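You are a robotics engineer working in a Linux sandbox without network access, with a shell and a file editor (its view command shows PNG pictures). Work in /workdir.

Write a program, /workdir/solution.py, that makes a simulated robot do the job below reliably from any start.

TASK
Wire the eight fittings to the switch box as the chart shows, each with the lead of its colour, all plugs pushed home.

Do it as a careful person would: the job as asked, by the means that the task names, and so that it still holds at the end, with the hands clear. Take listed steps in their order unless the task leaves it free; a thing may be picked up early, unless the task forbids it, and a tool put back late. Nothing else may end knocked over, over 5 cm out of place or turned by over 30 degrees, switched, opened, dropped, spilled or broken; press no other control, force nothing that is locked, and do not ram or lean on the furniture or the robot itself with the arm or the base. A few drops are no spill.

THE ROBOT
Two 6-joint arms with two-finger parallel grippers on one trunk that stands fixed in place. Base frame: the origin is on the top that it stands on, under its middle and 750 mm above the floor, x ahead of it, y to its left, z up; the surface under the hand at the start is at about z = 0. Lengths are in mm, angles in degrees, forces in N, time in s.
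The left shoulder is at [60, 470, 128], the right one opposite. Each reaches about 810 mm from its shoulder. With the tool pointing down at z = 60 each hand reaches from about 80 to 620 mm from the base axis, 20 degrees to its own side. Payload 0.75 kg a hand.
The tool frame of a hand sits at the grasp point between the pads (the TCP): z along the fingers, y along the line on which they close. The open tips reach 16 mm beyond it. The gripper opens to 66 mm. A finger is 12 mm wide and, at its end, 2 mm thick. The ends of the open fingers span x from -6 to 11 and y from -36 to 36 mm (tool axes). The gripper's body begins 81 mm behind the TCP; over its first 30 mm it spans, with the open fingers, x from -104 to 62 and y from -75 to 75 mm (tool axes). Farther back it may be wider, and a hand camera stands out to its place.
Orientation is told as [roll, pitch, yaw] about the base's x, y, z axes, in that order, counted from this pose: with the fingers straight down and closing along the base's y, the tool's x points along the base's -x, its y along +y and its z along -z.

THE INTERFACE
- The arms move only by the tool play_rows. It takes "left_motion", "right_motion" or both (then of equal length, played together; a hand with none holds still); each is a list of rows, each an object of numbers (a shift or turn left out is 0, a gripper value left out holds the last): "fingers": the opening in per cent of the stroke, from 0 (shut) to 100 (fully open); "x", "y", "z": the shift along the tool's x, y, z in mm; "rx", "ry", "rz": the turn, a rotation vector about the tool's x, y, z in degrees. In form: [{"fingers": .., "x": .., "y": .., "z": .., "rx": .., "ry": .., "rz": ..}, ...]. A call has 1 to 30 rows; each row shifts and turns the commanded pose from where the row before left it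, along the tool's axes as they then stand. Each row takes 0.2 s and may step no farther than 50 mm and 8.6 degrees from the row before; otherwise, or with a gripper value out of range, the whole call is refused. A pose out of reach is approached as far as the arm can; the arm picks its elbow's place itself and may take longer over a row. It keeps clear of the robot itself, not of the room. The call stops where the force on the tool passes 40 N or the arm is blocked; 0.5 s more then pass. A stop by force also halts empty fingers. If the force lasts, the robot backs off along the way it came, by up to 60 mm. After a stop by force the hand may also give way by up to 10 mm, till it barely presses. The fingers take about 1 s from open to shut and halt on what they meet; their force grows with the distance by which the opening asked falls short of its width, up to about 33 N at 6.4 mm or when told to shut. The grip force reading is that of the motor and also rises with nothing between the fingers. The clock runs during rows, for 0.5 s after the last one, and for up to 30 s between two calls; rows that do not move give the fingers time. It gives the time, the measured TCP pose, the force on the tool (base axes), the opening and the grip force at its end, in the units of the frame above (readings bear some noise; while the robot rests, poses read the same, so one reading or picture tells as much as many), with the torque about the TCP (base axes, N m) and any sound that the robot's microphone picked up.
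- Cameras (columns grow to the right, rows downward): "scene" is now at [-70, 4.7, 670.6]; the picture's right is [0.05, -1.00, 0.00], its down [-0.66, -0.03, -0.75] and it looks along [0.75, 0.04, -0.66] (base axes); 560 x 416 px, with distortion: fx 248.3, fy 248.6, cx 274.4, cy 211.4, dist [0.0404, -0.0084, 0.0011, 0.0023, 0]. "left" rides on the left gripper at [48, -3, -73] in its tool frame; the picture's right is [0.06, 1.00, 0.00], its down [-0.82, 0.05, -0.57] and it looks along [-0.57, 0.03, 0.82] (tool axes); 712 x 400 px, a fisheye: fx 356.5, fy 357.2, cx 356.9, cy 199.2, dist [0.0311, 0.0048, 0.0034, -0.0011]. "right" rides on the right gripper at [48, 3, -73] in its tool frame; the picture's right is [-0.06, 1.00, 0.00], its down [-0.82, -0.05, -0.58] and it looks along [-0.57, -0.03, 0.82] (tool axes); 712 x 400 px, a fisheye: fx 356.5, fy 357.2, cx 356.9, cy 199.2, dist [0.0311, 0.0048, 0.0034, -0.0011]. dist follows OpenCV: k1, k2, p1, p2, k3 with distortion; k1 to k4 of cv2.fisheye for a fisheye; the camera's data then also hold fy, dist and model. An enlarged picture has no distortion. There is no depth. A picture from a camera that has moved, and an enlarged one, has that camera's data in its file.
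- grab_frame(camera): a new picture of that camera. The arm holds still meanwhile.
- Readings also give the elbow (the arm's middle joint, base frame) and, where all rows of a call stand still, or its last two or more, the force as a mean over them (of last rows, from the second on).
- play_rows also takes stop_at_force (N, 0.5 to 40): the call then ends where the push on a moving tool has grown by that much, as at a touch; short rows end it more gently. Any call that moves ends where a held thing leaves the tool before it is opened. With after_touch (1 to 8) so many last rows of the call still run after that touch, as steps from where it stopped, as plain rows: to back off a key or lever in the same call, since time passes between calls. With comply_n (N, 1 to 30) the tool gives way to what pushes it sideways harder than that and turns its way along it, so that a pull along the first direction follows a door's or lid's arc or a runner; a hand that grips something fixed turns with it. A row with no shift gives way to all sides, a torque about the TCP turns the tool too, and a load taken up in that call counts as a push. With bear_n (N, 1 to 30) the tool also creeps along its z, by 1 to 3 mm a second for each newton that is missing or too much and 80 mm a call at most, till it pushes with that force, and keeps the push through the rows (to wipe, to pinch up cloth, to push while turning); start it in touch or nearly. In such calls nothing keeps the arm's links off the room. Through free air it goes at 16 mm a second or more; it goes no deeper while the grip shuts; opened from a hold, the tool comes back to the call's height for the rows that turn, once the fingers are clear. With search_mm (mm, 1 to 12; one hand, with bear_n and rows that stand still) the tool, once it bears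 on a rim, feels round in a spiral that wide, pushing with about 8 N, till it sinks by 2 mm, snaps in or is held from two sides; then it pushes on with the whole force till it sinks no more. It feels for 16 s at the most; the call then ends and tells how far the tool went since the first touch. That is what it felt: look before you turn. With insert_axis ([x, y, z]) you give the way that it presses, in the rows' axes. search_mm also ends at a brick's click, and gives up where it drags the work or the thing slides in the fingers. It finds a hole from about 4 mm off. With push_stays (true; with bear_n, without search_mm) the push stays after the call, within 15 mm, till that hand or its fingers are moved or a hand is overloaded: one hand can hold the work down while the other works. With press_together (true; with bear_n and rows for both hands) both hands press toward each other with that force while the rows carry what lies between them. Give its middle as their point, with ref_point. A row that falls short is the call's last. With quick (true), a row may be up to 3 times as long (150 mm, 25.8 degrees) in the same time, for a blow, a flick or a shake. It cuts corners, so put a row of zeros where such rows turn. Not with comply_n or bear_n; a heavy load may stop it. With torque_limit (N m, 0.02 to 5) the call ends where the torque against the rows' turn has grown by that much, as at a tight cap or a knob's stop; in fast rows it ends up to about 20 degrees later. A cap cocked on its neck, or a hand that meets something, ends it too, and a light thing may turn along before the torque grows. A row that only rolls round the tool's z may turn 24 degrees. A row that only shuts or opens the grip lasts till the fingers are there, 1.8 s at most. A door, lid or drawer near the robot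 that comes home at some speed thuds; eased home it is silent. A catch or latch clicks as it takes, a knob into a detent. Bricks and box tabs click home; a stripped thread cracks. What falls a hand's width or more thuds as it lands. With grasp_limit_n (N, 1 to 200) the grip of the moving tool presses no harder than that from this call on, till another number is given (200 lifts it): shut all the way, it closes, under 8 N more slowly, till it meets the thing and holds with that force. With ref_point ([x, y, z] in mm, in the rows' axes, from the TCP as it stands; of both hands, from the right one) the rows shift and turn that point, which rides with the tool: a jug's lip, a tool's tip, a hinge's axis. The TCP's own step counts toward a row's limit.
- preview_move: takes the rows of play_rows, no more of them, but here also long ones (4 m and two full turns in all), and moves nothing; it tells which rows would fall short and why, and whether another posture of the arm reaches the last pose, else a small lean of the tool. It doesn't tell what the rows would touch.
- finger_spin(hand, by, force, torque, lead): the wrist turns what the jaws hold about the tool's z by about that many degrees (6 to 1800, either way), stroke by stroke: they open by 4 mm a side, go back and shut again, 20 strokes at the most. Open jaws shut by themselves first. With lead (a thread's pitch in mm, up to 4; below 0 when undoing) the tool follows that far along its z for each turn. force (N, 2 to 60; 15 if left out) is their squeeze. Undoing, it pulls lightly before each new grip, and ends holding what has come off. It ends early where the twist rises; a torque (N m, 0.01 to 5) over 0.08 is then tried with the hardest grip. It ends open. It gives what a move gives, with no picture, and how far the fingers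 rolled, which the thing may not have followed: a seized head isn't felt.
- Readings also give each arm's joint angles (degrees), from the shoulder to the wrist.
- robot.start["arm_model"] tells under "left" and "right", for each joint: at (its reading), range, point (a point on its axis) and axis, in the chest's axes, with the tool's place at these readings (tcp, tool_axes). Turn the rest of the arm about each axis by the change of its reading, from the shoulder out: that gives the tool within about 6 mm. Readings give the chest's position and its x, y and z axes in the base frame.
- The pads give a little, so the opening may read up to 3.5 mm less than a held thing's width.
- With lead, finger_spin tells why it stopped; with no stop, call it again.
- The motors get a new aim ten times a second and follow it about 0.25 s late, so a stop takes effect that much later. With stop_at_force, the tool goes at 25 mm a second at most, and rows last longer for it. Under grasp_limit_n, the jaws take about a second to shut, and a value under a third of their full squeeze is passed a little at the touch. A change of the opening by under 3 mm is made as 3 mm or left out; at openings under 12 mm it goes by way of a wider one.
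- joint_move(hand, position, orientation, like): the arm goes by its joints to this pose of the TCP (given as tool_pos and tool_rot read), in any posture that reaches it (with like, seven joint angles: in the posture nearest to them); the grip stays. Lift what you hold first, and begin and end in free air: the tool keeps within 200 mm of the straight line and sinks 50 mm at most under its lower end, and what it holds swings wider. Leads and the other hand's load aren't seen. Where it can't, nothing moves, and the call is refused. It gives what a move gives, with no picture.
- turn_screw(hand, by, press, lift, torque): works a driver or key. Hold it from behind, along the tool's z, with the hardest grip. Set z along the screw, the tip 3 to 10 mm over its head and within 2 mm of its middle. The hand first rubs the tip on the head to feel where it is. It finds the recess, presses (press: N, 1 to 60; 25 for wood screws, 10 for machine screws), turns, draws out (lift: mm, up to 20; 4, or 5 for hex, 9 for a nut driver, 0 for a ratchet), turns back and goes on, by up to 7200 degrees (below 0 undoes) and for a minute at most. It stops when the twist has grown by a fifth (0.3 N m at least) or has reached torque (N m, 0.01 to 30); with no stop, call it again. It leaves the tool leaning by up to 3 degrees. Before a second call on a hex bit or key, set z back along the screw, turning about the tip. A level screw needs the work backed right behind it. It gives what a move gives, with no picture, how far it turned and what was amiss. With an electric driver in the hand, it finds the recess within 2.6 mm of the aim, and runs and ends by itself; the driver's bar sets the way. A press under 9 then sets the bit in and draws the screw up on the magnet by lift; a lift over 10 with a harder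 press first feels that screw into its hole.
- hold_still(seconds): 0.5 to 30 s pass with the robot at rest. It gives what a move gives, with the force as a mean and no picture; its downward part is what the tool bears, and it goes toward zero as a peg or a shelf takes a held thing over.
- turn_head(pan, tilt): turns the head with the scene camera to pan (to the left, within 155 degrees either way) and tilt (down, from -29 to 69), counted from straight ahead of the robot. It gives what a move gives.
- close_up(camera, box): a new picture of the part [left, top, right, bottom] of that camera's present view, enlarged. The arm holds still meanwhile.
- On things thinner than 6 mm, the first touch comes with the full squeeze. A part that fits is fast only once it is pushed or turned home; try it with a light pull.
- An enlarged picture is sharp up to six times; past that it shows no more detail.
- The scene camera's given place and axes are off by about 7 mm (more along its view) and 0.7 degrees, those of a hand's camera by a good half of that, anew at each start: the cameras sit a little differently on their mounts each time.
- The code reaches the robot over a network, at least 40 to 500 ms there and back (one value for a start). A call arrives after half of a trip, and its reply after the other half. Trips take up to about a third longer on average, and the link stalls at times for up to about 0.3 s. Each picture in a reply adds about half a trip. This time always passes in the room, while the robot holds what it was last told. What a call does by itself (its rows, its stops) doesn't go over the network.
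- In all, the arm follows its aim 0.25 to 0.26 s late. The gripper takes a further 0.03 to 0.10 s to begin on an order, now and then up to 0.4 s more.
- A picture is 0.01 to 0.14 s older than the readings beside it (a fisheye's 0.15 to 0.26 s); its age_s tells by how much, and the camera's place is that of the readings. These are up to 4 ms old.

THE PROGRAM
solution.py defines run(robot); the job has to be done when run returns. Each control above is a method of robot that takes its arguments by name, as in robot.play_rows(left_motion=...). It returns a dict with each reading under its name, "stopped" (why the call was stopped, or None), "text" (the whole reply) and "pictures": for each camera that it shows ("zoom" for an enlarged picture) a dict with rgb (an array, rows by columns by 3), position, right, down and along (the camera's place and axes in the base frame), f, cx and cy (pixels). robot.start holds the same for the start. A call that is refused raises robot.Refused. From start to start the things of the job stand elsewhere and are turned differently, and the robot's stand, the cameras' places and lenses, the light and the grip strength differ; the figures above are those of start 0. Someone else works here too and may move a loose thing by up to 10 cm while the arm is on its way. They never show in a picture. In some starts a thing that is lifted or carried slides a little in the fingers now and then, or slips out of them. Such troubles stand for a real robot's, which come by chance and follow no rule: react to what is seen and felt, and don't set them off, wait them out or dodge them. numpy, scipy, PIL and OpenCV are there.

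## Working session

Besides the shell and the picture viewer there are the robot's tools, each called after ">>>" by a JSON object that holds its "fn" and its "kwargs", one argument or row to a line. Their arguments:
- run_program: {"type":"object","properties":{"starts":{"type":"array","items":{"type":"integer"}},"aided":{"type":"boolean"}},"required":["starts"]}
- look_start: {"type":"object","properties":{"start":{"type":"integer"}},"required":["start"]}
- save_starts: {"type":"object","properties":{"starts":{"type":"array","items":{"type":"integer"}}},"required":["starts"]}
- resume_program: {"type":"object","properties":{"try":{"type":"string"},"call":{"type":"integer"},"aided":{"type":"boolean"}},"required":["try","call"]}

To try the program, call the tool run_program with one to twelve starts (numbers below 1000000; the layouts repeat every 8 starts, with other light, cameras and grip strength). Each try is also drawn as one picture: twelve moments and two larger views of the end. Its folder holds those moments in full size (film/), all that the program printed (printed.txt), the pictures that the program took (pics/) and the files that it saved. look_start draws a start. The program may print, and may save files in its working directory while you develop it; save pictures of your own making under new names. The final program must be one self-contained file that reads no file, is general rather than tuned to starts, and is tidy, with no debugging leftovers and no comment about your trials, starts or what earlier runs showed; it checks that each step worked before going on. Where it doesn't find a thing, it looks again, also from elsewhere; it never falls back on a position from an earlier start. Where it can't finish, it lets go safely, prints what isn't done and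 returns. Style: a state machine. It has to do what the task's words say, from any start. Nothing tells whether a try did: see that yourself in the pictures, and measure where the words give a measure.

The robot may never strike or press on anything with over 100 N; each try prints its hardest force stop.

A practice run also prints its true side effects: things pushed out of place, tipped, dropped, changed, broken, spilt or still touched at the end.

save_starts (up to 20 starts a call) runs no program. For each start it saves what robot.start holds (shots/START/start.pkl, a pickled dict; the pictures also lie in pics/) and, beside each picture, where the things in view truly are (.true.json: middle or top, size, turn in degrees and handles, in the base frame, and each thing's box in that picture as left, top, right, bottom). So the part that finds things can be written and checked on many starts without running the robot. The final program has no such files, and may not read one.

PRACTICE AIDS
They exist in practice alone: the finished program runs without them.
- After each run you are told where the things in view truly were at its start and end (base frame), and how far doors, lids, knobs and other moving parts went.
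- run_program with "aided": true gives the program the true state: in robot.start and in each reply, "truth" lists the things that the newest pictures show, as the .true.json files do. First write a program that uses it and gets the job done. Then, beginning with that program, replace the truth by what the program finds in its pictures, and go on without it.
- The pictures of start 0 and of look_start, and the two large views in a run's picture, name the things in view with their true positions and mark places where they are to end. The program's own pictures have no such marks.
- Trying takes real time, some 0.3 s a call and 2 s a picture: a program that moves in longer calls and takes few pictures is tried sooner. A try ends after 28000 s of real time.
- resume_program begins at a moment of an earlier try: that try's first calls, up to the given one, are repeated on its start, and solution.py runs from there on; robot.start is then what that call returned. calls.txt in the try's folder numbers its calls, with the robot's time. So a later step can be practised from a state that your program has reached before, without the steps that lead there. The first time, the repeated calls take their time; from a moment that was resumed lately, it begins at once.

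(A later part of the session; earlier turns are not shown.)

View /workdir/tmp/m0.png

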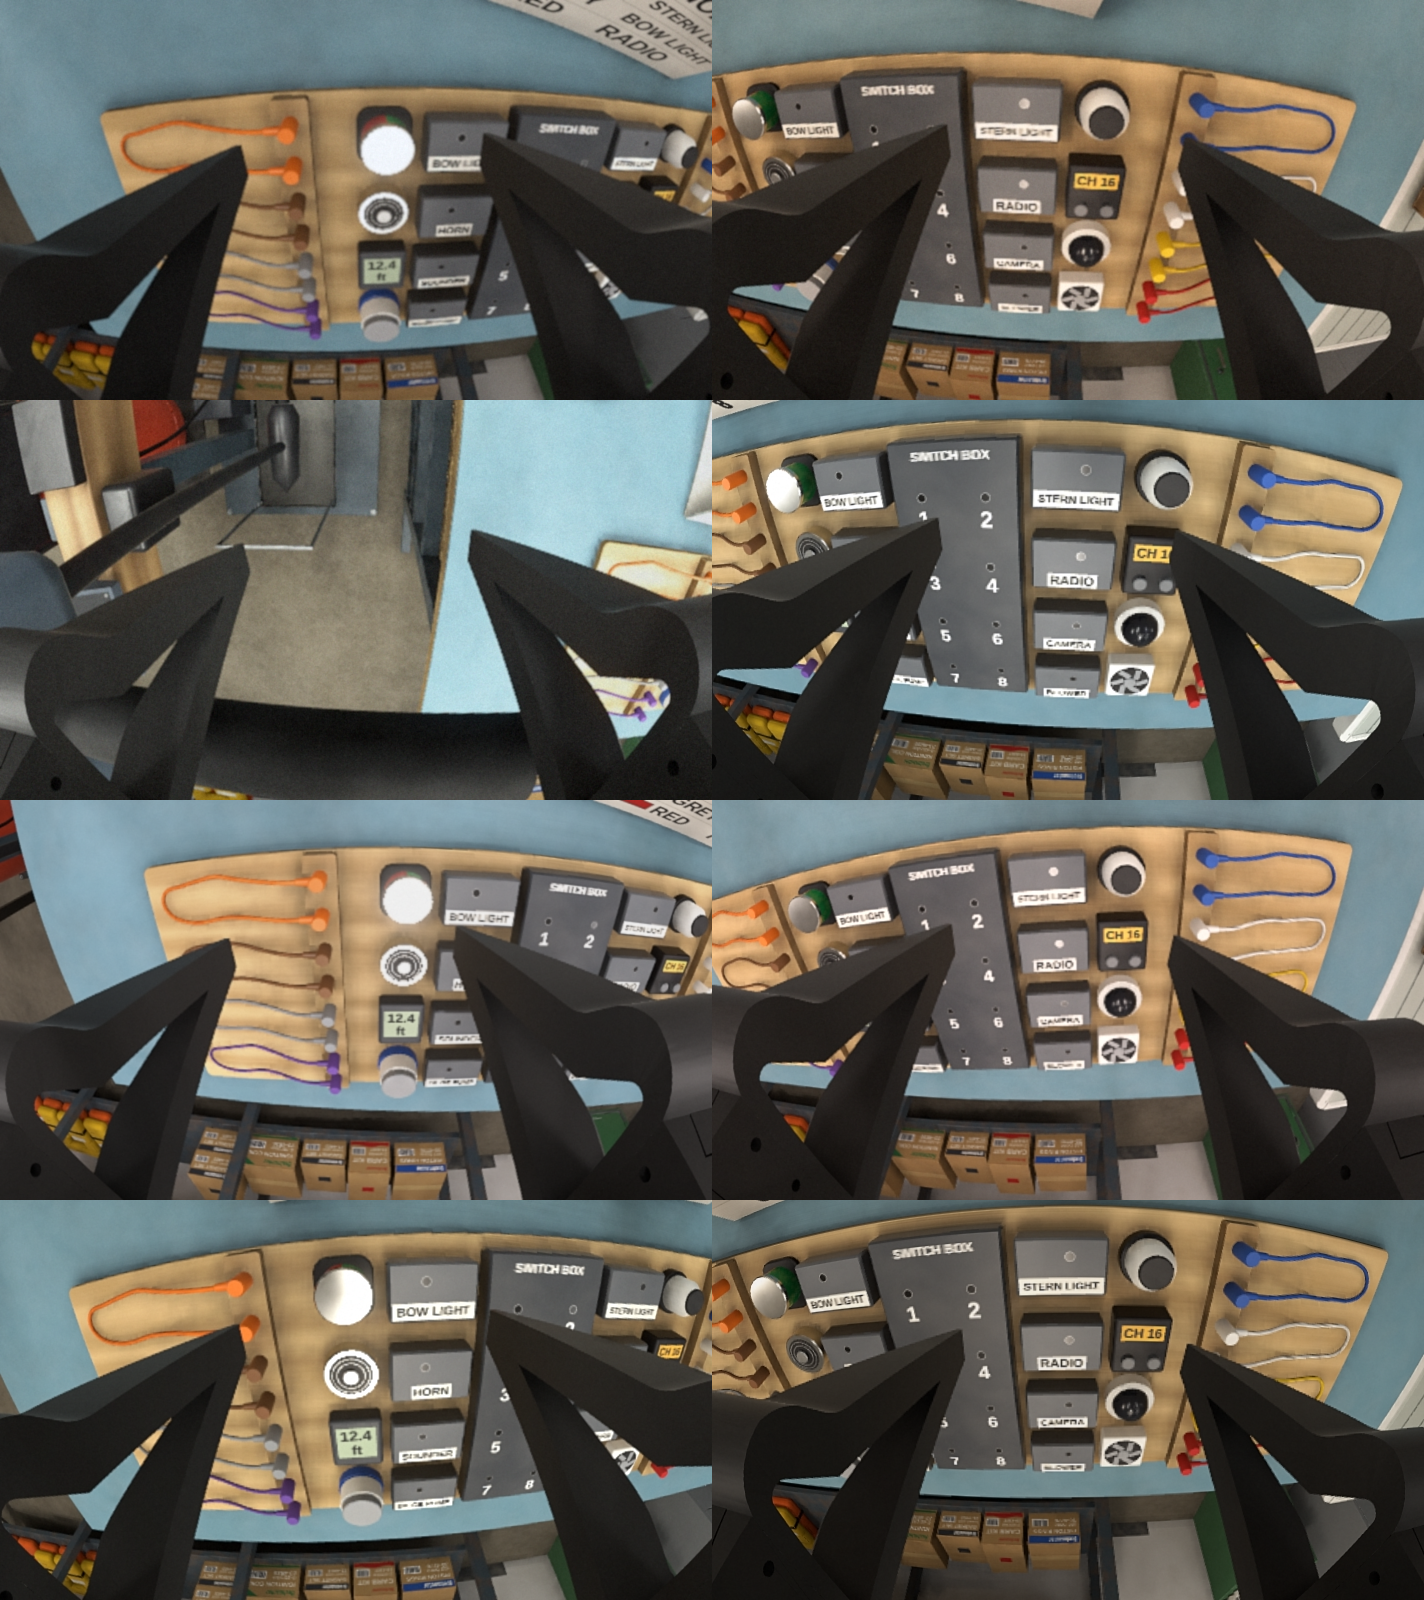

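View /workdir/tmp/m1.png

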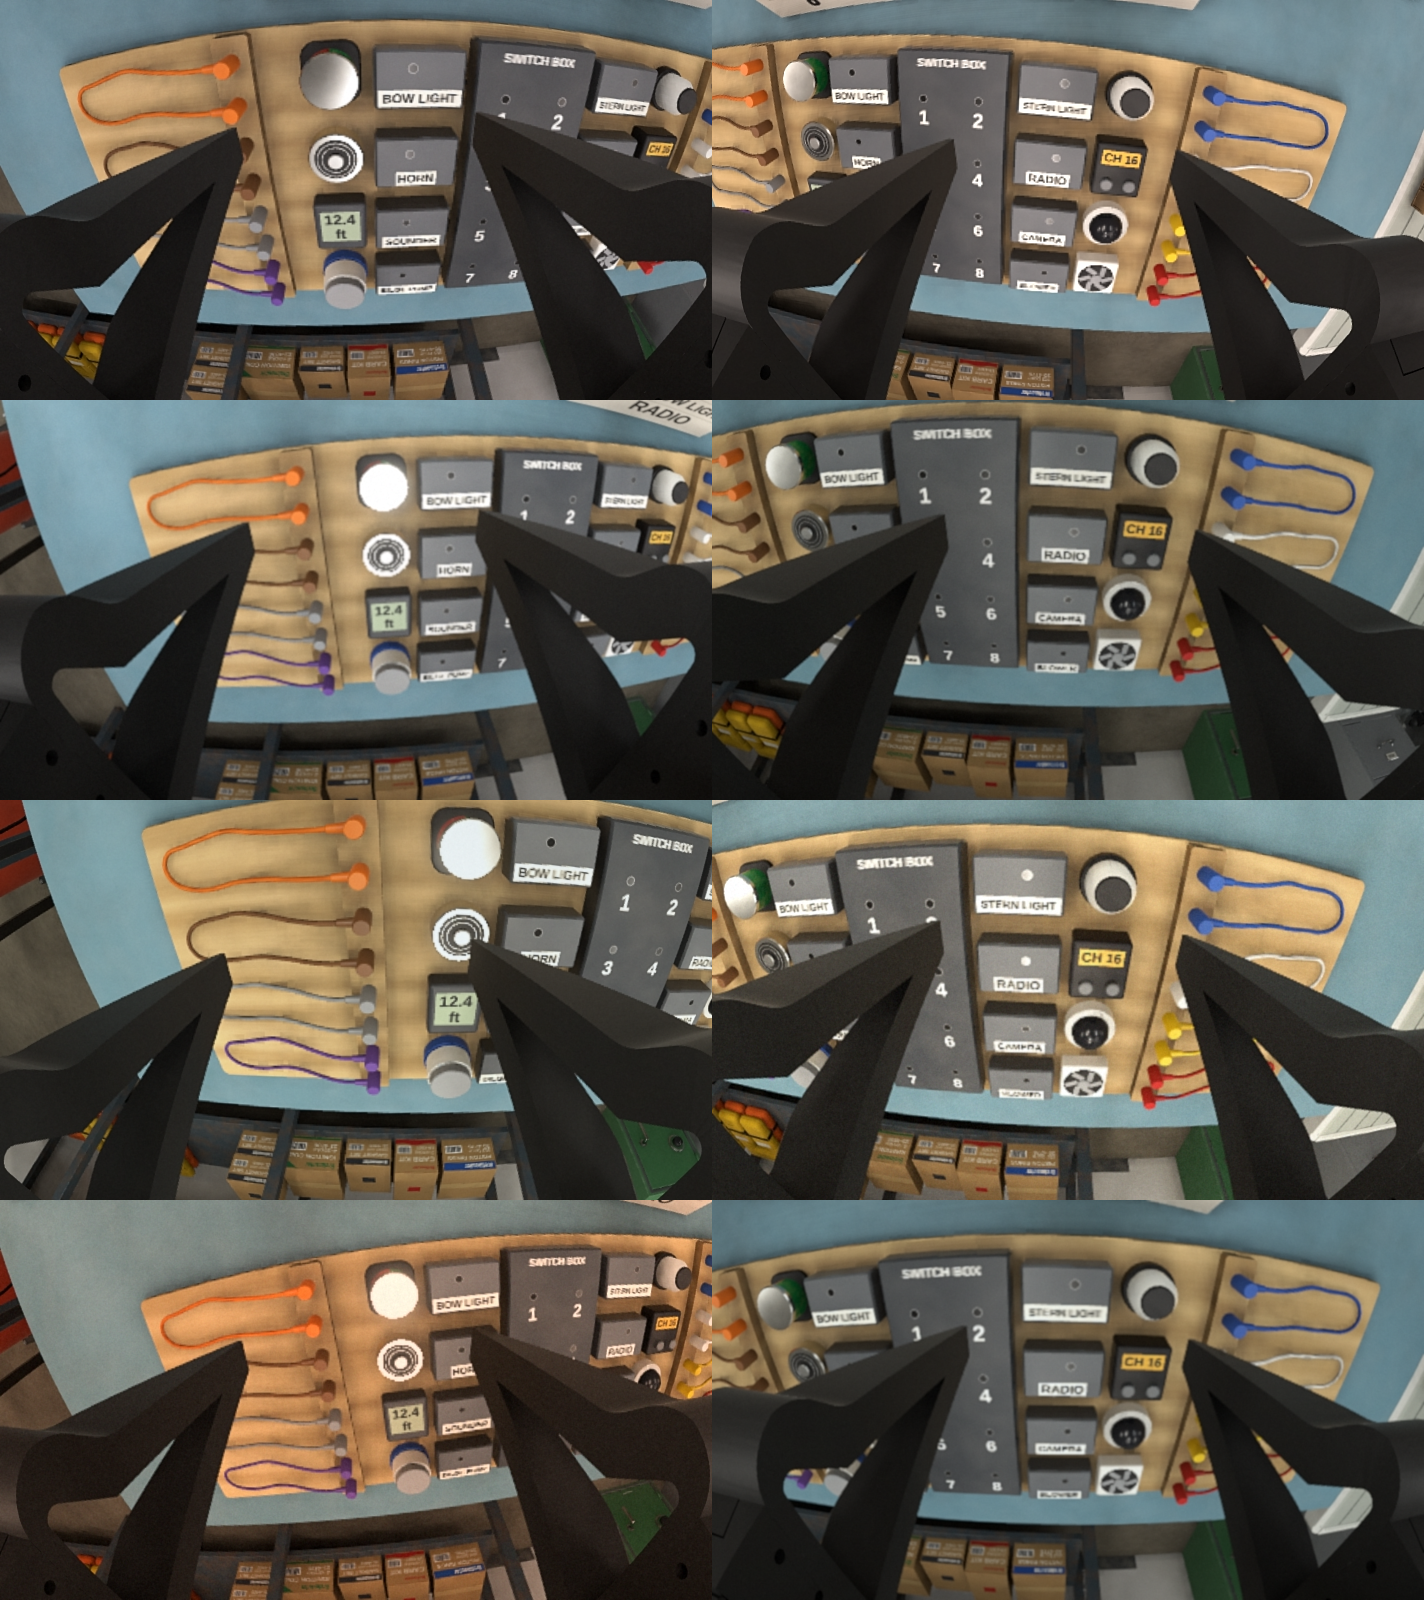

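```bash
cd /workdir; cat > solution.py <<'EOF'
import numpy as np, pickle
from scipy.spatial.transform import Rotation as Rot
def show(tag, r):
    print('---',tag); print(r['text'])
def run(robot):
    s=robot.start
    print([k for k in dir(robot) if not k.startswith('_')])
    r=robot.joint_move(hand='right',position=[380,-330,260],orientation=[0,0,0]); show('r',r)
    r=robot.joint_move(hand='left',position=[450,100,260],orientation=[0,0,0]); show('l',r)
    r=robot.grab_frame(camera='scene'); show('g',r); print(r.keys())
    for pos,ori in [([450,50,260],[0,0,170]),([450,50,260],[0,-20,170]),([450,50,260],[0,0,-170]),([450,50,260],[0,50,0])]:
        try:
            r=robot.joint_move(hand='left',position=pos,orientation=ori); show('l',r)
            r=robot.grab_frame(camera='left')
            r=robot.grab_frame(camera='scene')
        except robot.Refused as e:
            print('refused',e)
    r=robot.close_up(camera='left',box=[200,0,500,200]); show('cu',r)
    print({k:(v if k!='rgb' else v.shape) for k,v in r['pictures']['zoom'].items()})
    r=robot.play_rows(left_motion=[{'x':0}]); show('p',r); print(r.keys(), r['pictures'].keys())
    print(r.get('truth'))
EOF
```

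```text
(no output)
```

>>> {"fn": "run_program", "kwargs": {
  "starts": [0],
  "aided": true
}}

```text
start 0: the program crashed; ended at 2 s after 2 calls; force stops 0; side effects: none; picture: runs/003_start0/film.png
truly, at the start (base frame, mm): grey lead middle [551.0, -233.0, 21.0]; grey plug middle [567.0, -143.0, 31.0], turned -89.0 degrees; grey plug middle [532.0, -144.0, 31.0], turned -89.0 degrees; orange lead middle [412.0, -235.0, 21.0]; orange plug middle [427.0, -146.0, 31.0], turned -89.0 degrees; orange plug middle [392.0, -146.0, 31.0], turned -89.0 degrees; purple lead middle [621.0, -232.0, 21.0]; purple plug middle [637.0, -142.0, 31.0], turned -89.0 degrees; purple plug middle [602.0, -143.0, 31.0], turned -89.0 degrees; brown lead middle [481.0, -234.0, 21.0]; brown plug middle [497.0, -144.0, 31.0], turned -89.0 degrees; brown plug middle [462.0, -145.0, 31.0], turned -89.0 degrees; white lead middle [470.0, 428.0, 21.0]; white plug middle [489.0, 339.0, 31.0], turned 91.0 degrees; white plug middle [454.0, 338.0, 31.0], turned 91.0 degrees; red lead middle [610.0, 430.0, 21.0]
truly, at the end (base frame, mm): grey lead middle [551.0, -233.0, 21.0]; grey plug middle [567.0, -143.0, 31.0], turned -89.0 degrees; grey plug middle [532.0, -144.0, 31.0], turned -89.0 degrees; orange lead middle [412.0, -235.0, 21.0]; orange plug middle [427.0, -146.0, 31.0], turned -89.0 degrees; orange plug middle [392.0, -146.0, 31.0], turned -89.0 degrees; purple lead middle [621.0, -232.0, 21.0]; purple plug middle [637.0, -142.0, 31.0], turned -89.0 degrees; purple plug middle [602.0, -143.0, 31.0], turned -89.0 degrees; brown lead middle [481.0, -234.0, 21.0]; brown plug middle [497.0, -144.0, 31.0], turned -89.0 degrees; brown plug middle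 [462.0, -145.0, 31.0], turned -89.0 degrees; white lead middle [470.0, 428.0, 21.0]; white plug middle [489.0, 339.0, 31.0], turned 91.0 degrees; white plug middle [454.0, 338.0, 31.0], turned 91.0 degrees; red lead middle [610.0, 430.0, 21.0]
['Refused', 'start']
--- r
time: 1.4
left_tool_pos: [355.3, 219.7, 216.1]
left_tool_rot: [0.7, 0.8, -0.3]
left_wrist_force: [0.4, -0.2, 0.5]
left_ft_torque: [0.01, 0.0, 0.01]
left_gripper_width: 66.0
left_finger_force: 0.1
left_joint angles: [40.3, 6.0, 0.0, 84.8, 0.0, 90.2, 39.9]
left_elbow: [128.9, 411.1, 420.0]
right_tool_pos: [382.2, -327.7, 251.3]
right_tool_rot: [-0.6, 1.3, -0.1]
right_wrist_force: [1.6, 0.1, 0.9]
right_ft_torque: [0.01, -0.01, -0.02]
right_gripper_width: 66.0
right_finger_force: 0.1
right_joint angles: [23.8, -0.3, 0.0, 85.9, 0.0, 95.8, 23.9]
right_elbow: [113.0, -446.0, 427.9]
chest position: [0.1, -0.1, 128.0]
chest axes: [[1.0, -0.0001, 0.0], [0.0001, 1.0, 0.0], [0.0, 0.0, 1.0]]
head pan, tilt: [3.0, 41.5]
Traceback (most recent call last):
  File "solution.py", line 9, in run
    r=robot.joint_move(hand='left',position=[450,100,260],orientation=[0,0,0]); show('l',r)
Refused: it found no way there; nothing moved
```

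```bash
cd /workdir; cat runs/003_start0/calls.txt; ls -R runs/003_start0 | head -40; python3 -c "
import pickle,json,numpy as np
for i in range(16):
  d=pickle.load(open('shots/%d/start.pkl'%i,'rb'))
  th={}
  for c in ['scene','left','right']:
    for t in json.load(open('shots/%d/pics/000_%s.true.json'%(i,c)))['things']:
      th[(t['name'],tuple(t['centre']))]=t
  b=np.mean([k[1] for k in th if k[0]=='brown plug'],0); w=np.mean([k[1] for k in th if k[0]=='white plug'],0)
  e=(w-b)[:2]; L=np.linalg.norm(e); e/=L
  c=(w+b)[:2]/2+35*np.array([e[1],-e[0]])
  print(i,c.round(1),np.degrees(np.arctan2(-e[0],e[1])).round(1),L.round(1),d['left_tool_pos'],d['right_tool_pos'],d['head pan, tilt'],d['scene']['position'],d['arm_model']['left']['point'][1],d['left']['f'],d['right']['f'],d['left']['cx'],d['left']['cy'],d['left']['dist'],d['scene']['f'])
"
```

```text
1 1.4 s joint_move
runs/003_start0:
calls.txt
film
film.png
pics
printed.txt
solution.py

runs/003_start0/film:
00_0s.png
01_0s.png
02_0s.png
03_0s.png
04_0s.png
05_0s.png
06_2s.png
07_2s.png
08_2s.png
09_2s.png
10_2s.png
11_2s.png

runs/003_start0/pics:
000_left.json
000_left.png
000_right.json
000_right.png
000_scene.json
000_scene.pngTraceback (most recent call last):
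  File "<string>", line 12, in <module>
    print(i,c.round(1),np.degrees(np.arctan2(-e[0],e[1])).round(1),L.round(1),d['left_tool_pos'],d['right_tool_pos'],d['head pan, tilt'],d['scene']['position'],d['arm_model']['left']['point'][1],d['left']['f'],d['right']['f'],d['left']['cx'],d['left']['cy'],d['left']['dist'],d['scene']['f'])
                                                                                                                                         ~^^^^^^^^^
KeyError: 'scene'
```

View /workdir/runs/003_start0/film.png

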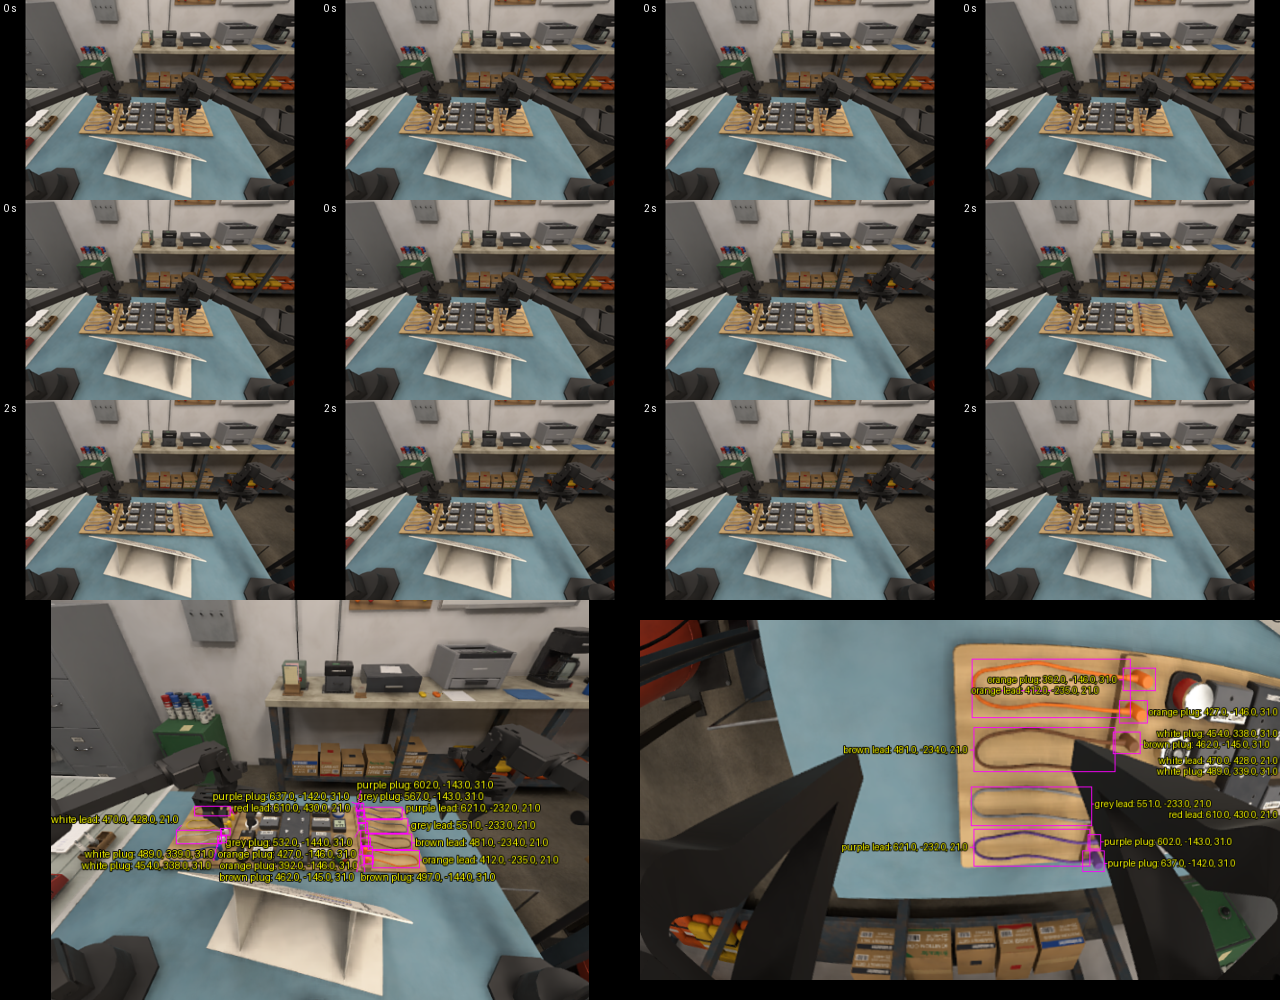

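```bash
cd /workdir; python3 -c "
import pickle,json,numpy as np
for i in range(16):
  d=pickle.load(open('shots/%d/start.pkl'%i,'rb')); P=d['pictures']
  th={}
  for c in ['scene','left','right']:
    for t in json.load(open('shots/%d/pics/000_%s.true.json'%(i,c)))['things']:
      th[(t['name'],tuple(t['centre']))]=t
  b=np.mean([k[1] for k in th if k[0]=='brown plug'],0); w=np.mean([k[1] for k in th if k[0]=='white plug'],0)
  e=(w-b)[:2]; L=np.linalg.norm(e); e/=L
  c=(w+b)[:2]/2+35*np.array([e[1],-e[0]])
  print(i,c.round(1),np.degrees(np.arctan2(-e[0],e[1])).round(1),L.round(1),d['left_tool_pos'],d['right_tool_pos'],d['head pan, tilt'],P['scene']['position'],d['arm_model']['left']['point'][1],P['left']['f'],P['right']['f'],P['left']['cx'],P['left']['cy'],P['left']['dist'],P['scene']['f'])
"; fc-list | head; find / -name "*.ttf" 2>/dev/null | head -30
```

```text
0 [510.5  97.6] 0.9 483.1 [354.9, 220.1, 216.1] [337.9, -95.0, 214.5] [3.0, 41.5] [-70.    4.7 670.6] [60.0, 470.0, 0.0] 356.5 356.5 356.9 199.2 [ 0.0311  0.0048  0.0034 -0.0011] 248.3
1 [460.  25.] -0.0 484.0 [333.8, 116.3, 214.9] [249.1, -656.8, 266.5] [11.5, 42.0] [-72.1  17.9 669.9] [60.0, 470.0, 0.0] 356.5 356.5 356.9 199.2 [ 0.0311  0.0048  0.0034 -0.0011] 207.6
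2 [465.5  48.8] 2.6 483.0 [317.3, 155.2, 260.4] [318.0, -151.9, 251.7] [2.2, 50.1] [-78.    3.1 657.8] [60.0, 470.0, 0.0] 356.5 356.5 356.9 199.2 [ 0.0311  0.0048  0.0034 -0.0011] 236.4
3 [462.   31.2] 1.1 483.1 [325.8, 135.2, 215.0] [330.8, -119.9, 215.1] [-4.0, 56.5] [-85.2  -5.2 648.9] [60.0, 470.0, 0.0] 356.5 356.5 356.9 199.2 [ 0.0311  0.0048  0.0034 -0.0011] 229.7
4 [460.  25.] -0.0 484.0 [334.2, 115.9, 256.5] [329.8, -121.9, 215.2] [-0.1, 49.2] [-76.9  -0.  659. ] [60.0, 470.0, 0.0] 356.5 356.5 356.9 199.2 [ 0.0311  0.0048  0.0034 -0.0011] 232.1
5 [460.  25.] -0.0 484.0 [335.7, 108.6, 244.0] [320.6, -147.5, 261.5] [9.1, 42.6] [-72.   14.1 668.9] [60.0, 470.0, 0.0] 356.5 356.5 356.9 199.2 [ 0.0311  0.0048  0.0034 -0.0011] 226.4
6 [466.    9.7] 1.1 483.1 [328.2, 129.8, 215.3] [358.5, -213.0, 215.5] [-6.7, 46.5] [-74.9 -10.  663. ] [60.0, 470.0, 0.0] 356.5 356.5 356.9 199.2 [ 0.0311  0.0048  0.0034 -0.0011] 232.4
7 [466.5  49.1] 0.9 483.1 [324.6, 138.9, 215.1] [324.3, -139.2, 264.0] [-2.0, 56.8] [-85.3  -2.5 648.6] [60.0, 470.0, 0.0] 356.5 356.5 356.9 199.2 [ 0.0311  0.0048  0.0034 -0.0011] 259.0
8 [510.5  97.6] 0.9 483.1 [298.7, 743.0, 205.4] [334.6, -107.7, 215.1] [6.5, 43.3] [-72.   10.  667.8] [60.0, 470.0, 0.0] 356.5 356.5 356.9 199.2 [ 0.0311  0.0048  0.0034 -0.0011] 258.8
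9 [460.  25.] -0.0 484.0 [321.0, 150.3, 267.8] [314.2, -160.1, 215.3] [1.6, 56.4] [-84.9   2.1 649.1] [60.0, 470.0, 0.0] 356.5 356.5 356.9 199.2 [ 0.0311  0.0048  0.0034 -0.0011] 265.5
10 [465.5  48.8] 2.6 483.0 [274.0, 90.8, 275.2] [315.0, -157.9, 215.9] [9.2, 45.9] [-74.8  13.8 664. ] [60.0, 470.0, 0.0] 356.5 356.5 356.9 199.2 [ 0.0311  0.0048  0.0034 -0.0011] 266.5
11 [462.   31.2] 1.1 483.1 [326.4, 134.4, 215.2] [360.6, -209.7, 216.0] [2.7, 55.2] [-83.5   3.7 650.7] [60.0, 470.0, 0.0] 356.5 356.5 356.9 199.2 [ 0.0311  0.0048  0.0034 -0.0011] 242.3
12 [460.  25.] -0.0 484.0 [315.5, 160.3, 268.7] [324.8, -135.4, 215.2] [6.7, 56.4] [-85.3   8.8 649.1] [60.0, 470.0, 0.0] 356.5 356.5 356.9 199.2 [ 0.0311  0.0048  0.0034 -0.0011] 263.9
13 [460.  25.] -0.0 484.0 [323.4, 141.0, 214.9] [303.4, -180.9, 263.9] [6.7, 40.1] [-69.4  10.7 672.9] [60.0, 470.0, 0.0] 356.5 356.5 356.9 199.2 [ 0.0311  0.0048  0.0034 -0.0011] 231.2
14 [466.    9.7] 1.1 483.1 [334.7, 111.4, 214.6] [301.6, -183.8, 241.6] [0.8, 47.0] [-74.7   1.2 662.3] [60.0, 470.0, 0.0] 356.5 356.5 356.9 199.2 [ 0.0311  0.0048  0.0034 -0.0011] 225.5
15 [466.5  49.1] 0.9 483.1 [315.3, 160.0, 259.0] [373.4, -186.2, 215.0] [-1.8, 49.6] [-77.4  -2.5 658.5] [60.0, 470.0, 0.0] 356.5 356.5 356.9 199.2 [ 0.0311  0.0048  0.0034 -0.0011] 255.5
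```

```bash
cd /workdir; mkdir -p dev; cat > dev/geo.py <<'EOF'
import numpy as np, cv2, json
from scipy.spatial.transform import Rotation as Rot
R0=np.diag([-1.,1.,-1.])
def rpy2R(r): return Rot.from_euler('xyz',r,degrees=True).as_matrix()@R0
def R2rpy(R): return Rot.from_matrix(R@R0).as_euler('xyz',degrees=True)
def load(path):
    j=json.load(open(path+'.json')); j['rgb']=cv2.imread(path+'.png')[:,:,::-1].copy(); return j
def camR(p):
    R=np.array([p['right'],p['down'],p['along']],float).T
    u,s,v=np.linalg.svd(R); return u@v
def K(p): return np.array([[p['f'],0,p['cx']],[0,p.get('fy',p['f']),p['cy']],[0,0,1.]])
def rays_c(p,uv):
    uv=np.asarray(uv,float).reshape(-1,1,2)
    m=p.get('model')
    if m=='fisheye': n=cv2.fisheye.undistortPoints(uv,K(p),np.array(p['dist'],float))
    elif m=='radial': n=cv2.undistortPoints(uv,K(p),np.array(p['dist'],float))
    else: n=cv2.undistortPoints(uv,K(p),None)
    n=n.reshape(-1,2); return np.c_[n,np.ones(len(n))]
def proj_c(p,X):
    X=np.asarray(X,float); sh=X.shape[:-1]; X=X.reshape(-1,3); m=p.get('model')
    if m=='fisheye':
        r=np.hypot(X[:,0],X[:,1])+1e-12; t=np.arctan2(r,X[:,2]); k=p['dist']; t2=t*t
        d=t*(1+t2*(k[0]+t2*(k[1]+t2*(k[2]+t2*k[3]))))/r; x=X[:,0]*d; y=X[:,1]*d
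    else:
        x=X[:,0]/X[:,2]; y=X[:,1]/X[:,2]
        if m=='radial':
            k1,k2,p1,p2,k3=p['dist']; r2=x*x+y*y; g=1+r2*(k1+r2*(k2+r2*k3))
            x,y=x*g+2*p1*x*y+p2*(r2+2*x*x), y*g+p1*(r2+2*y*y)+2*p2*x*y
    return np.stack([p['f']*x+p['cx'],p.get('fy',p['f'])*y+p['cy']],-1).reshape(sh+(2,))
def proj(p,X): return proj_c(p,(np.asarray(X,float)-p['position'])@camR(p))
def on_z(p,uv,z):
    d=rays_c(p,uv)@camR(p).T; o=np.array(p['position']); return o+d*((z-o[2])/d[:,2])[:,None]
def ortho(p,z,x0,x1,y0,y1,s):
    X,Y=np.meshgrid(np.arange(x0,x1,1/s),np.arange(y0,y1,1/s),indexing='ij')
    uv=proj(p,np.stack([X,Y,X*0+z],-1)).astype(np.float32)
    return cv2.remap(p['rgb'],uv[...,0],uv[...,1],cv2.INTER_CUBIC)
EOF
python3 -c "
import sys; sys.path.insert(0,'dev')
from geo import *
ims=[]
for i in range(8):
  p=load('shots/%d/pics/000_scene'%i)
  im=ortho(p,0,-100,700,-450,550,0.5).copy()
  for x in range(0,700,100): cv2.line(im,(0,(x+100)//2),(500,(x+100)//2),(255,0,0),1)
  for y in range(-400,550,100): cv2.line(im,((y+450)//2,0),((y+450)//2,400),(255,0,0) if y else (0,255,0),1)
  ims.append(im)
cv2.imwrite('tmp/m.png',np.vstack([np.hstack(ims[:3]),np.hstack(ims[3:6]),np.hstack(ims[6:]+[ims[0]*0])])[:,:,::-1])
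"
```

```text
(no output)
```

View /workdir/tmp/m.png

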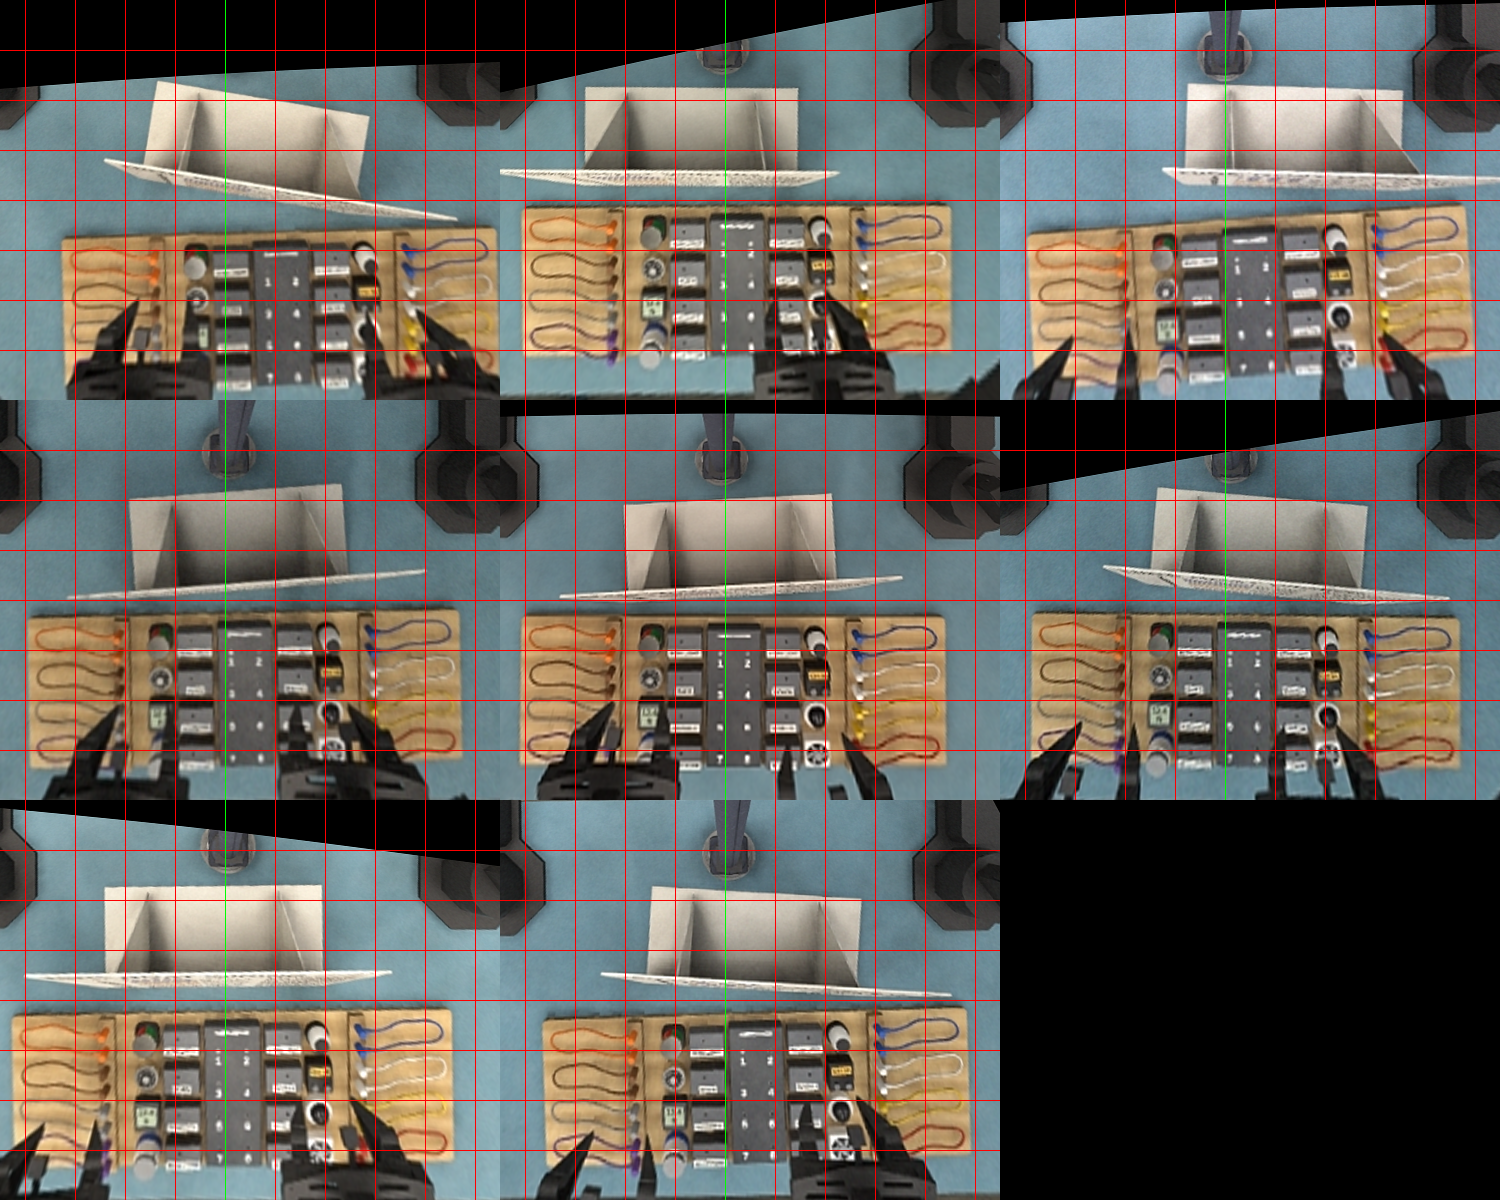

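```bash
cd /workdir; cat > solution.py <<'EOF'
import numpy as np, pickle
from scipy.spatial.transform import Rotation as Rot
R0=np.diag([-1.,1.,-1.])
def rpy2R(r): return Rot.from_euler('xyz',r,degrees=True).as_matrix()@R0
def R2rpy(R): return Rot.from_matrix(R@R0).as_euler('xyz',degrees=True)
def rows_to(p,R,p1,R1):
    rv=Rot.from_matrix(R.T@R1).as_rotvec(degrees=True)
    n=int(max(1,np.ceil(np.linalg.norm(p1-p)/40),np.ceil(np.linalg.norm(rv)/8)))
    out=[]; dR=Rot.from_rotvec(rv/n,degrees=True).as_matrix()
    for i in range(n):
        d=R.T@((p1-p)/n); out.append(dict(zip(['x','y','z','rx','ry','rz'],map(float,[*d,*(rv/n)])))); R=R@dR
    return out
def run(robot):
    last=[robot.start]
    def go(h,p1,R1):
        r=last[0]; p=np.array(r[h+'_tool_pos']); R=rpy2R(r[h+'_tool_rot'])
        r=robot.play_rows(**{h+'_motion':rows_to(p,R,np.array(p1,float),R1)}); last[0]=r
        print(h,'aim',np.round(p1,1),R2rpy(R1).round(1),'got',r[h+'_tool_pos'],r[h+'_tool_rot'],r['stopped'],r[h+'_joint angles'],r[h+'_wrist_force'],r['time'],list(r['pictures']))
        return r
    go('right',[380,-350,260],rpy2R([0,0,0]))
    go('left',[380,200,260],rpy2R([0,0,0]))
    r=go('left',[380,200,260],rpy2R([0,0,0]))
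    print(r['text'])
    go('left',[380,200,260],rpy2R([0,0,0]))
    go('left',[380,180,260],rpy2R([0,0,100]))
    go('left',[380,150,260],rpy2R([0,0,180]))
    robot.grab_frame(camera='left')
    go('left',[350,130,260],rpy2R([0,-20,200]))
    robot.grab_frame(camera='left')
    go('left',[330,120,260],rpy2R([0,-35,200]))
    robot.grab_frame(camera='left')
    r=robot.close_up(camera='left',box=[156,0,556,225]); print(r['text'])
    print({k:(v if k!='rgb' else v.shape) for k,v in r['pictures']['zoom'].items()})
    robot.grab_frame(camera='scene')
EOF
```

```text
(no output)
```

>>> {"fn": "run_program", "kwargs": {
  "starts": [0]
}}

```text
start 0: the program ran to its end; ended at 12 s after 13 calls; force stops 0; side effects: none; picture: runs/004_start0/film.png
truly, at the start (base frame, mm): grey lead middle [551.0, -233.0, 21.0]; grey plug middle [567.0, -143.0, 31.0], turned -89.0 degrees; grey plug middle [532.0, -144.0, 31.0], turned -89.0 degrees; orange lead middle [412.0, -235.0, 21.0]; orange plug middle [427.0, -146.0, 31.0], turned -89.0 degrees; orange plug middle [392.0, -146.0, 31.0], turned -89.0 degrees; purple lead middle [621.0, -232.0, 21.0]; purple plug middle [637.0, -142.0, 31.0], turned -89.0 degrees; purple plug middle [602.0, -143.0, 31.0], turned -89.0 degrees; brown lead middle [481.0, -234.0, 21.0]; brown plug middle [497.0, -144.0, 31.0], turned -89.0 degrees; brown plug middle [462.0, -145.0, 31.0], turned -89.0 degrees; white lead middle [470.0, 428.0, 21.0]; white plug middle [489.0, 339.0, 31.0], turned 91.0 degrees; white plug middle [454.0, 338.0, 31.0], turned 91.0 degrees; red lead middle [610.0, 430.0, 21.0]
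truly, at the end (base frame, mm): grey lead middle [551.0, -233.0, 21.0]; grey plug middle [567.0, -143.0, 31.0], turned -89.0 degrees; grey plug middle [532.0, -144.0, 31.0], turned -89.0 degrees; orange lead middle [412.0, -235.0, 21.0]; orange plug middle [427.0, -146.0, 31.0], turned -89.0 degrees; orange plug middle [392.0, -146.0, 31.0], turned -89.0 degrees; purple lead middle [621.0, -232.0, 21.0]; purple plug middle [637.0, -142.0, 31.0], turned -89.0 degrees; purple plug middle [602.0, -143.0, 31.0], turned -89.0 degrees; brown lead middle [481.0, -234.0, 21.0]; brown plug middle [497.0, -144.0, 31.0], turned -89.0 degrees; brown plug middle [462.0, -145.0, 31.0], turned -89.0 degrees; white lead middle [470.0, 428.0, 21.0]; white plug middle [489.0, 339.0, 31.0], turned 91.0 degrees; white plug middle [454.0, 338.0, 31.0], turned 91.0 degrees; red lead middle [610.0, 430.0, 21.0]
right aim [ 380 -350  260] [0. 0. 0.] got [379.3, -349.2, 258.5] [0.3, 0.2, -0.1] None [20.5, -3.1, 0.0, 87.9, 0.4, 95.4, 20.6] [1.6, -0.3, 1.1] 2.0 []
left aim [380 200 260] [0. 0. 0.] got [377.6, 201.6, 257.9] [0.1, 0.1, -0.2] None [40.2, 11.9, 0.0, 68.9, 0.0, 99.4, 39.9] [-1.2, 2.1, -0.9] 3.0 []
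left aim [380 200 260] [0. 0. 0.] got [380.4, 198.8, 260.7] [0.1, 0.1, -0.2] None [40.2, 12.9, 0.0, 66.9, 0.0, 100.4, 39.9] [-1.8, 0.7, -1.0] 3.8 []
time: 3.8
left_tool_pos: [380.4, 198.8, 260.7]
left_tool_rot: [0.1, 0.1, -0.2]
left_wrist_force: [-1.8, 0.7, -1.0]
left_ft_torque: [-0.03, -0.04, -0.02]
left_gripper_width: 66.0
left_finger_force: 0.0
left_joint angles: [40.2, 12.9, 0.0, 66.9, 0.0, 100.4, 39.9]
left_elbow: [155.1, 388.8, 406.8]
right_tool_pos: [378.9, -349.3, 258.4]
right_tool_rot: [0.4, 0.3, 0.1]
right_wrist_force: [1.5, 1.1, -0.2]
right_ft_torque: [-0.01, 0.0, -0.01]
right_gripper_width: 66.0
right_finger_force: 0.0
right_joint angles: [20.5, -3.2, 0.0, 88.0, 0.5, 95.4, 20.4]
right_elbow: [100.0, -455.0, 430.9]
left joints allow a turn about the tool's z of: [210.0, -130.0]
chest position: [0.1, -0.1, 128.0]
chest axes: [[1.0, 0.0, 0.0], [0.0, 1.0, 0.0], [0.0, 0.0, 1.0]]
head pan, tilt: [3.0, 41.5]
left aim [380 200 260] [0. 0. 0.] got [381.4, 198.4, 260.8] [-0.1, -0.2, -0.2] None [40.2, 12.9, 0.0, 66.9, 0.0, 100.1, 39.9] [1.2, 0.6, 0.5] 4.7 []
left aim [380 180 260] [  0.   0. 100.] got [380.8, 183.6, 260.5] [0.2, 0.1, 100.4] None [41.7, 15.2, 0.0, 63.6, 0.2, 101.2, 142.1] [-2.2, 1.9, -1.9] 7.9 []
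left aim [380 150 260] [  0.   0. 180.] got [380.2, 171.6, 260.1] [0.0, -0.1, 132.1] None [43.0, 17.0, 0.0, 61.0, 0.0, 102.1, 175.0] [-2.3, 3.0, -2.4] 9.5 []
left aim [350 130 260] [   0.  -20. -160.] got [380.3, 171.5, 260.1] [0.0, -0.1, 132.1] None [43.0, 17.0, 0.0, 61.0, 0.0, 102.0, 175.0] [-1.1, 1.2, -0.6] 10.6 []
left aim [330 120 260] [   0.  -35. -160.] got [379.8, 170.6, 260.1] [0.3, -0.2, 132.1] None [43.0, 17.2, 0.0, 60.7, 0.3, 102.3, 175.1] [-1.8, 2.0, -1.3] 11.6 []
1.44 times; it has an f, cx and cy of its own
{'position': array([413.8, 137.4, 333. ]), 'right': array([-0.7002, -0.714 ,  0.0036]), 'down': array([-0.581 ,  0.5727,  0.5784]), 'along': array([-0.4151,  0.4029, -0.8157]), 'f': 512.8, 'cx': 357.9, 'cy': 512.4, 'age_s': 0.222, 'rgb': (712, 712, 3)}
```

```bash
cd /workdir; python3 - <<'EOF'
s=open('solution.py').read()
i=s.index("    go('right',[380")
s=s[:i]+'''    go('right',[380,-350,260],rpy2R([0,0,0]))
    go('left',[380,200,260],rpy2R([0,0,0]))
    go('left',[380,180,260],rpy2R([0,0,-100]))
    go('left',[380,150,260],rpy2R([0,0,-170]))
    robot.grab_frame(camera='left')
    go('left',[350,130,270],rpy2R([0,-20,-165]))
    robot.grab_frame(camera='left')
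    go('left',[330,120,280],rpy2R([0,-30,-165]))
    robot.grab_frame(camera='left')
    r=robot.close_up(camera='left',box=[156,0,556,400]); print(r['text'])
    robot.grab_frame(camera='scene')
'''
open('solution.py','w').write(s)
EOF
```

```text
(no output)
```

>>> {"fn": "run_program", "kwargs": {
  "starts": [0]
}}

```text
start 0: the program ran to its end; ended at 12 s after 11 calls; force stops 0; side effects: none; picture: runs/005_start0/film.png
truly, at the start (base frame, mm): grey lead middle [551.0, -233.0, 21.0]; grey plug middle [567.0, -143.0, 31.0], turned -89.0 degrees; grey plug middle [532.0, -144.0, 31.0], turned -89.0 degrees; orange lead middle [412.0, -235.0, 21.0]; orange plug middle [427.0, -146.0, 31.0], turned -89.0 degrees; orange plug middle [392.0, -146.0, 31.0], turned -89.0 degrees; purple lead middle [621.0, -232.0, 21.0]; purple plug middle [637.0, -142.0, 31.0], turned -89.0 degrees; purple plug middle [602.0, -143.0, 31.0], turned -89.0 degrees; brown lead middle [481.0, -234.0, 21.0]; brown plug middle [497.0, -144.0, 31.0], turned -89.0 degrees; brown plug middle [462.0, -145.0, 31.0], turned -89.0 degrees; white lead middle [470.0, 428.0, 21.0]; white plug middle [489.0, 339.0, 31.0], turned 91.0 degrees; white plug middle [454.0, 338.0, 31.0], turned 91.0 degrees; red lead middle [610.0, 430.0, 21.0]
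truly, at the end (base frame, mm): grey lead middle [551.0, -233.0, 21.0]; grey plug middle [567.0, -143.0, 31.0], turned -89.0 degrees; grey plug middle [532.0, -144.0, 31.0], turned -89.0 degrees; orange lead middle [412.0, -235.0, 21.0]; orange plug middle [427.0, -146.0, 31.0], turned -89.0 degrees; orange plug middle [392.0, -146.0, 31.0], turned -89.0 degrees; purple lead middle [621.0, -232.0, 21.0]; purple plug middle [637.0, -142.0, 31.0], turned -89.0 degrees; purple plug middle [602.0, -143.0, 31.0], turned -89.0 degrees; brown lead middle [481.0, -234.0, 21.0]; brown plug middle [497.0, -144.0, 31.0], turned -89.0 degrees; brown plug middle [462.0, -145.0, 31.0], turned -89.0 degrees; white lead middle [470.0, 428.0, 21.0]; white plug middle [489.0, 339.0, 31.0], turned 91.0 degrees; white plug middle [454.0, 338.0, 31.0], turned 91.0 degrees; red lead middle [610.0, 430.0, 21.0]
right aim [ 380 -350  260] [0. 0. 0.] got [379.3, -349.2, 258.5] [0.3, 0.2, -0.1] None [20.5, -3.1, 0.0, 87.9, 0.4, 95.4, 20.6] [1.6, -0.3, 1.1] 2.0 []
left aim [380 200 260] [0. 0. 0.] got [377.6, 201.6, 257.9] [0.1, 0.1, -0.2] None [40.2, 11.9, 0.0, 68.9, 0.0, 99.4, 39.9] [-1.2, 2.1, -0.9] 3.0 []
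left aim [380 180 260] [   0.    0. -100.] got [383.6, 181.4, 262.9] [0.0, 0.1, -99.0] None [41.8, 16.1, 0.0, 61.8, -0.2, 102.2, -57.3] [-2.7, 1.6, -1.8] 6.2 []
left aim [380 150 260] [   0.    0. -170.] got [378.7, 150.1, 260.8] [0.1, -0.1, -170.1] None [45.1, 20.4, 0.0, 55.6, 0.0, 103.9, -125.0] [-2.7, 2.7, -1.0] 8.7 []
left aim [350 130 270] [   0.  -20. -165.] got [349.0, 127.0, 269.3] [0.1, -19.3, -166.2] None [42.8, 28.8, 0.0, 42.6, 18.3, 118.2, -116.1] [-2.7, 2.3, -1.7] 10.1 []
left aim [330 120 280] [   0.  -30. -165.] got [330.7, 120.1, 279.9] [0.2, -30.0, -164.9] None [41.4, 31.1, 0.0, 39.8, 29.9, 122.9, -110.0] [-3.3, 1.5, -1.6] 11.3 []
1.44 times; it has an f, cx and cy of its own
```

```bash
cd /workdir; ls runs/005_start0/pics; cat > dev/mont.py <<'EOF'
import sys,cv2,numpy as np
def mont(ims,nc,out='tmp/m.png',labels=None):
    H=max(i.shape[0] for i in ims); W=max(i.shape[1] for i in ims)
    nr=(len(ims)+nc-1)//nc; M=np.zeros((nr*H,nc*W,3),np.uint8)
    for k,i in enumerate(ims):
        if i.ndim==2: i=np.dstack([i]*3)
        y,x=k//nc*H,k%nc*W
        M[y:y+i.shape[0],x:x+i.shape[1]]=i
        if labels: cv2.putText(M,str(labels[k]),(x+4,y+14),0,0.45,(0,255,0),1)
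    cv2.imwrite(out,M)
if __name__=='__main__':
    nc=int(sys.argv[1]); s=float(sys.argv[2]); fs=sys.argv[3:]
    mont([cv2.resize(cv2.imread(f),None,fx=s,fy=s,interpolation=cv2.INTER_AREA) for f in fs],nc,labels=[f.replace('runs/','').replace('pics/','') for f in fs])
EOF
python3 dev/mont.py 2 1 $(ls runs/005_start0/pics/*.png | grep -v /000_)
```

```text
000_left.json
000_left.png
000_right.json
000_right.png
000_scene.json
000_scene.png
006_left.json
006_left.png
008_left.json
008_left.png
011_left.json
011_left.png
012_zoom.json
012_zoom.png
013_scene.json
013_scene.png
```

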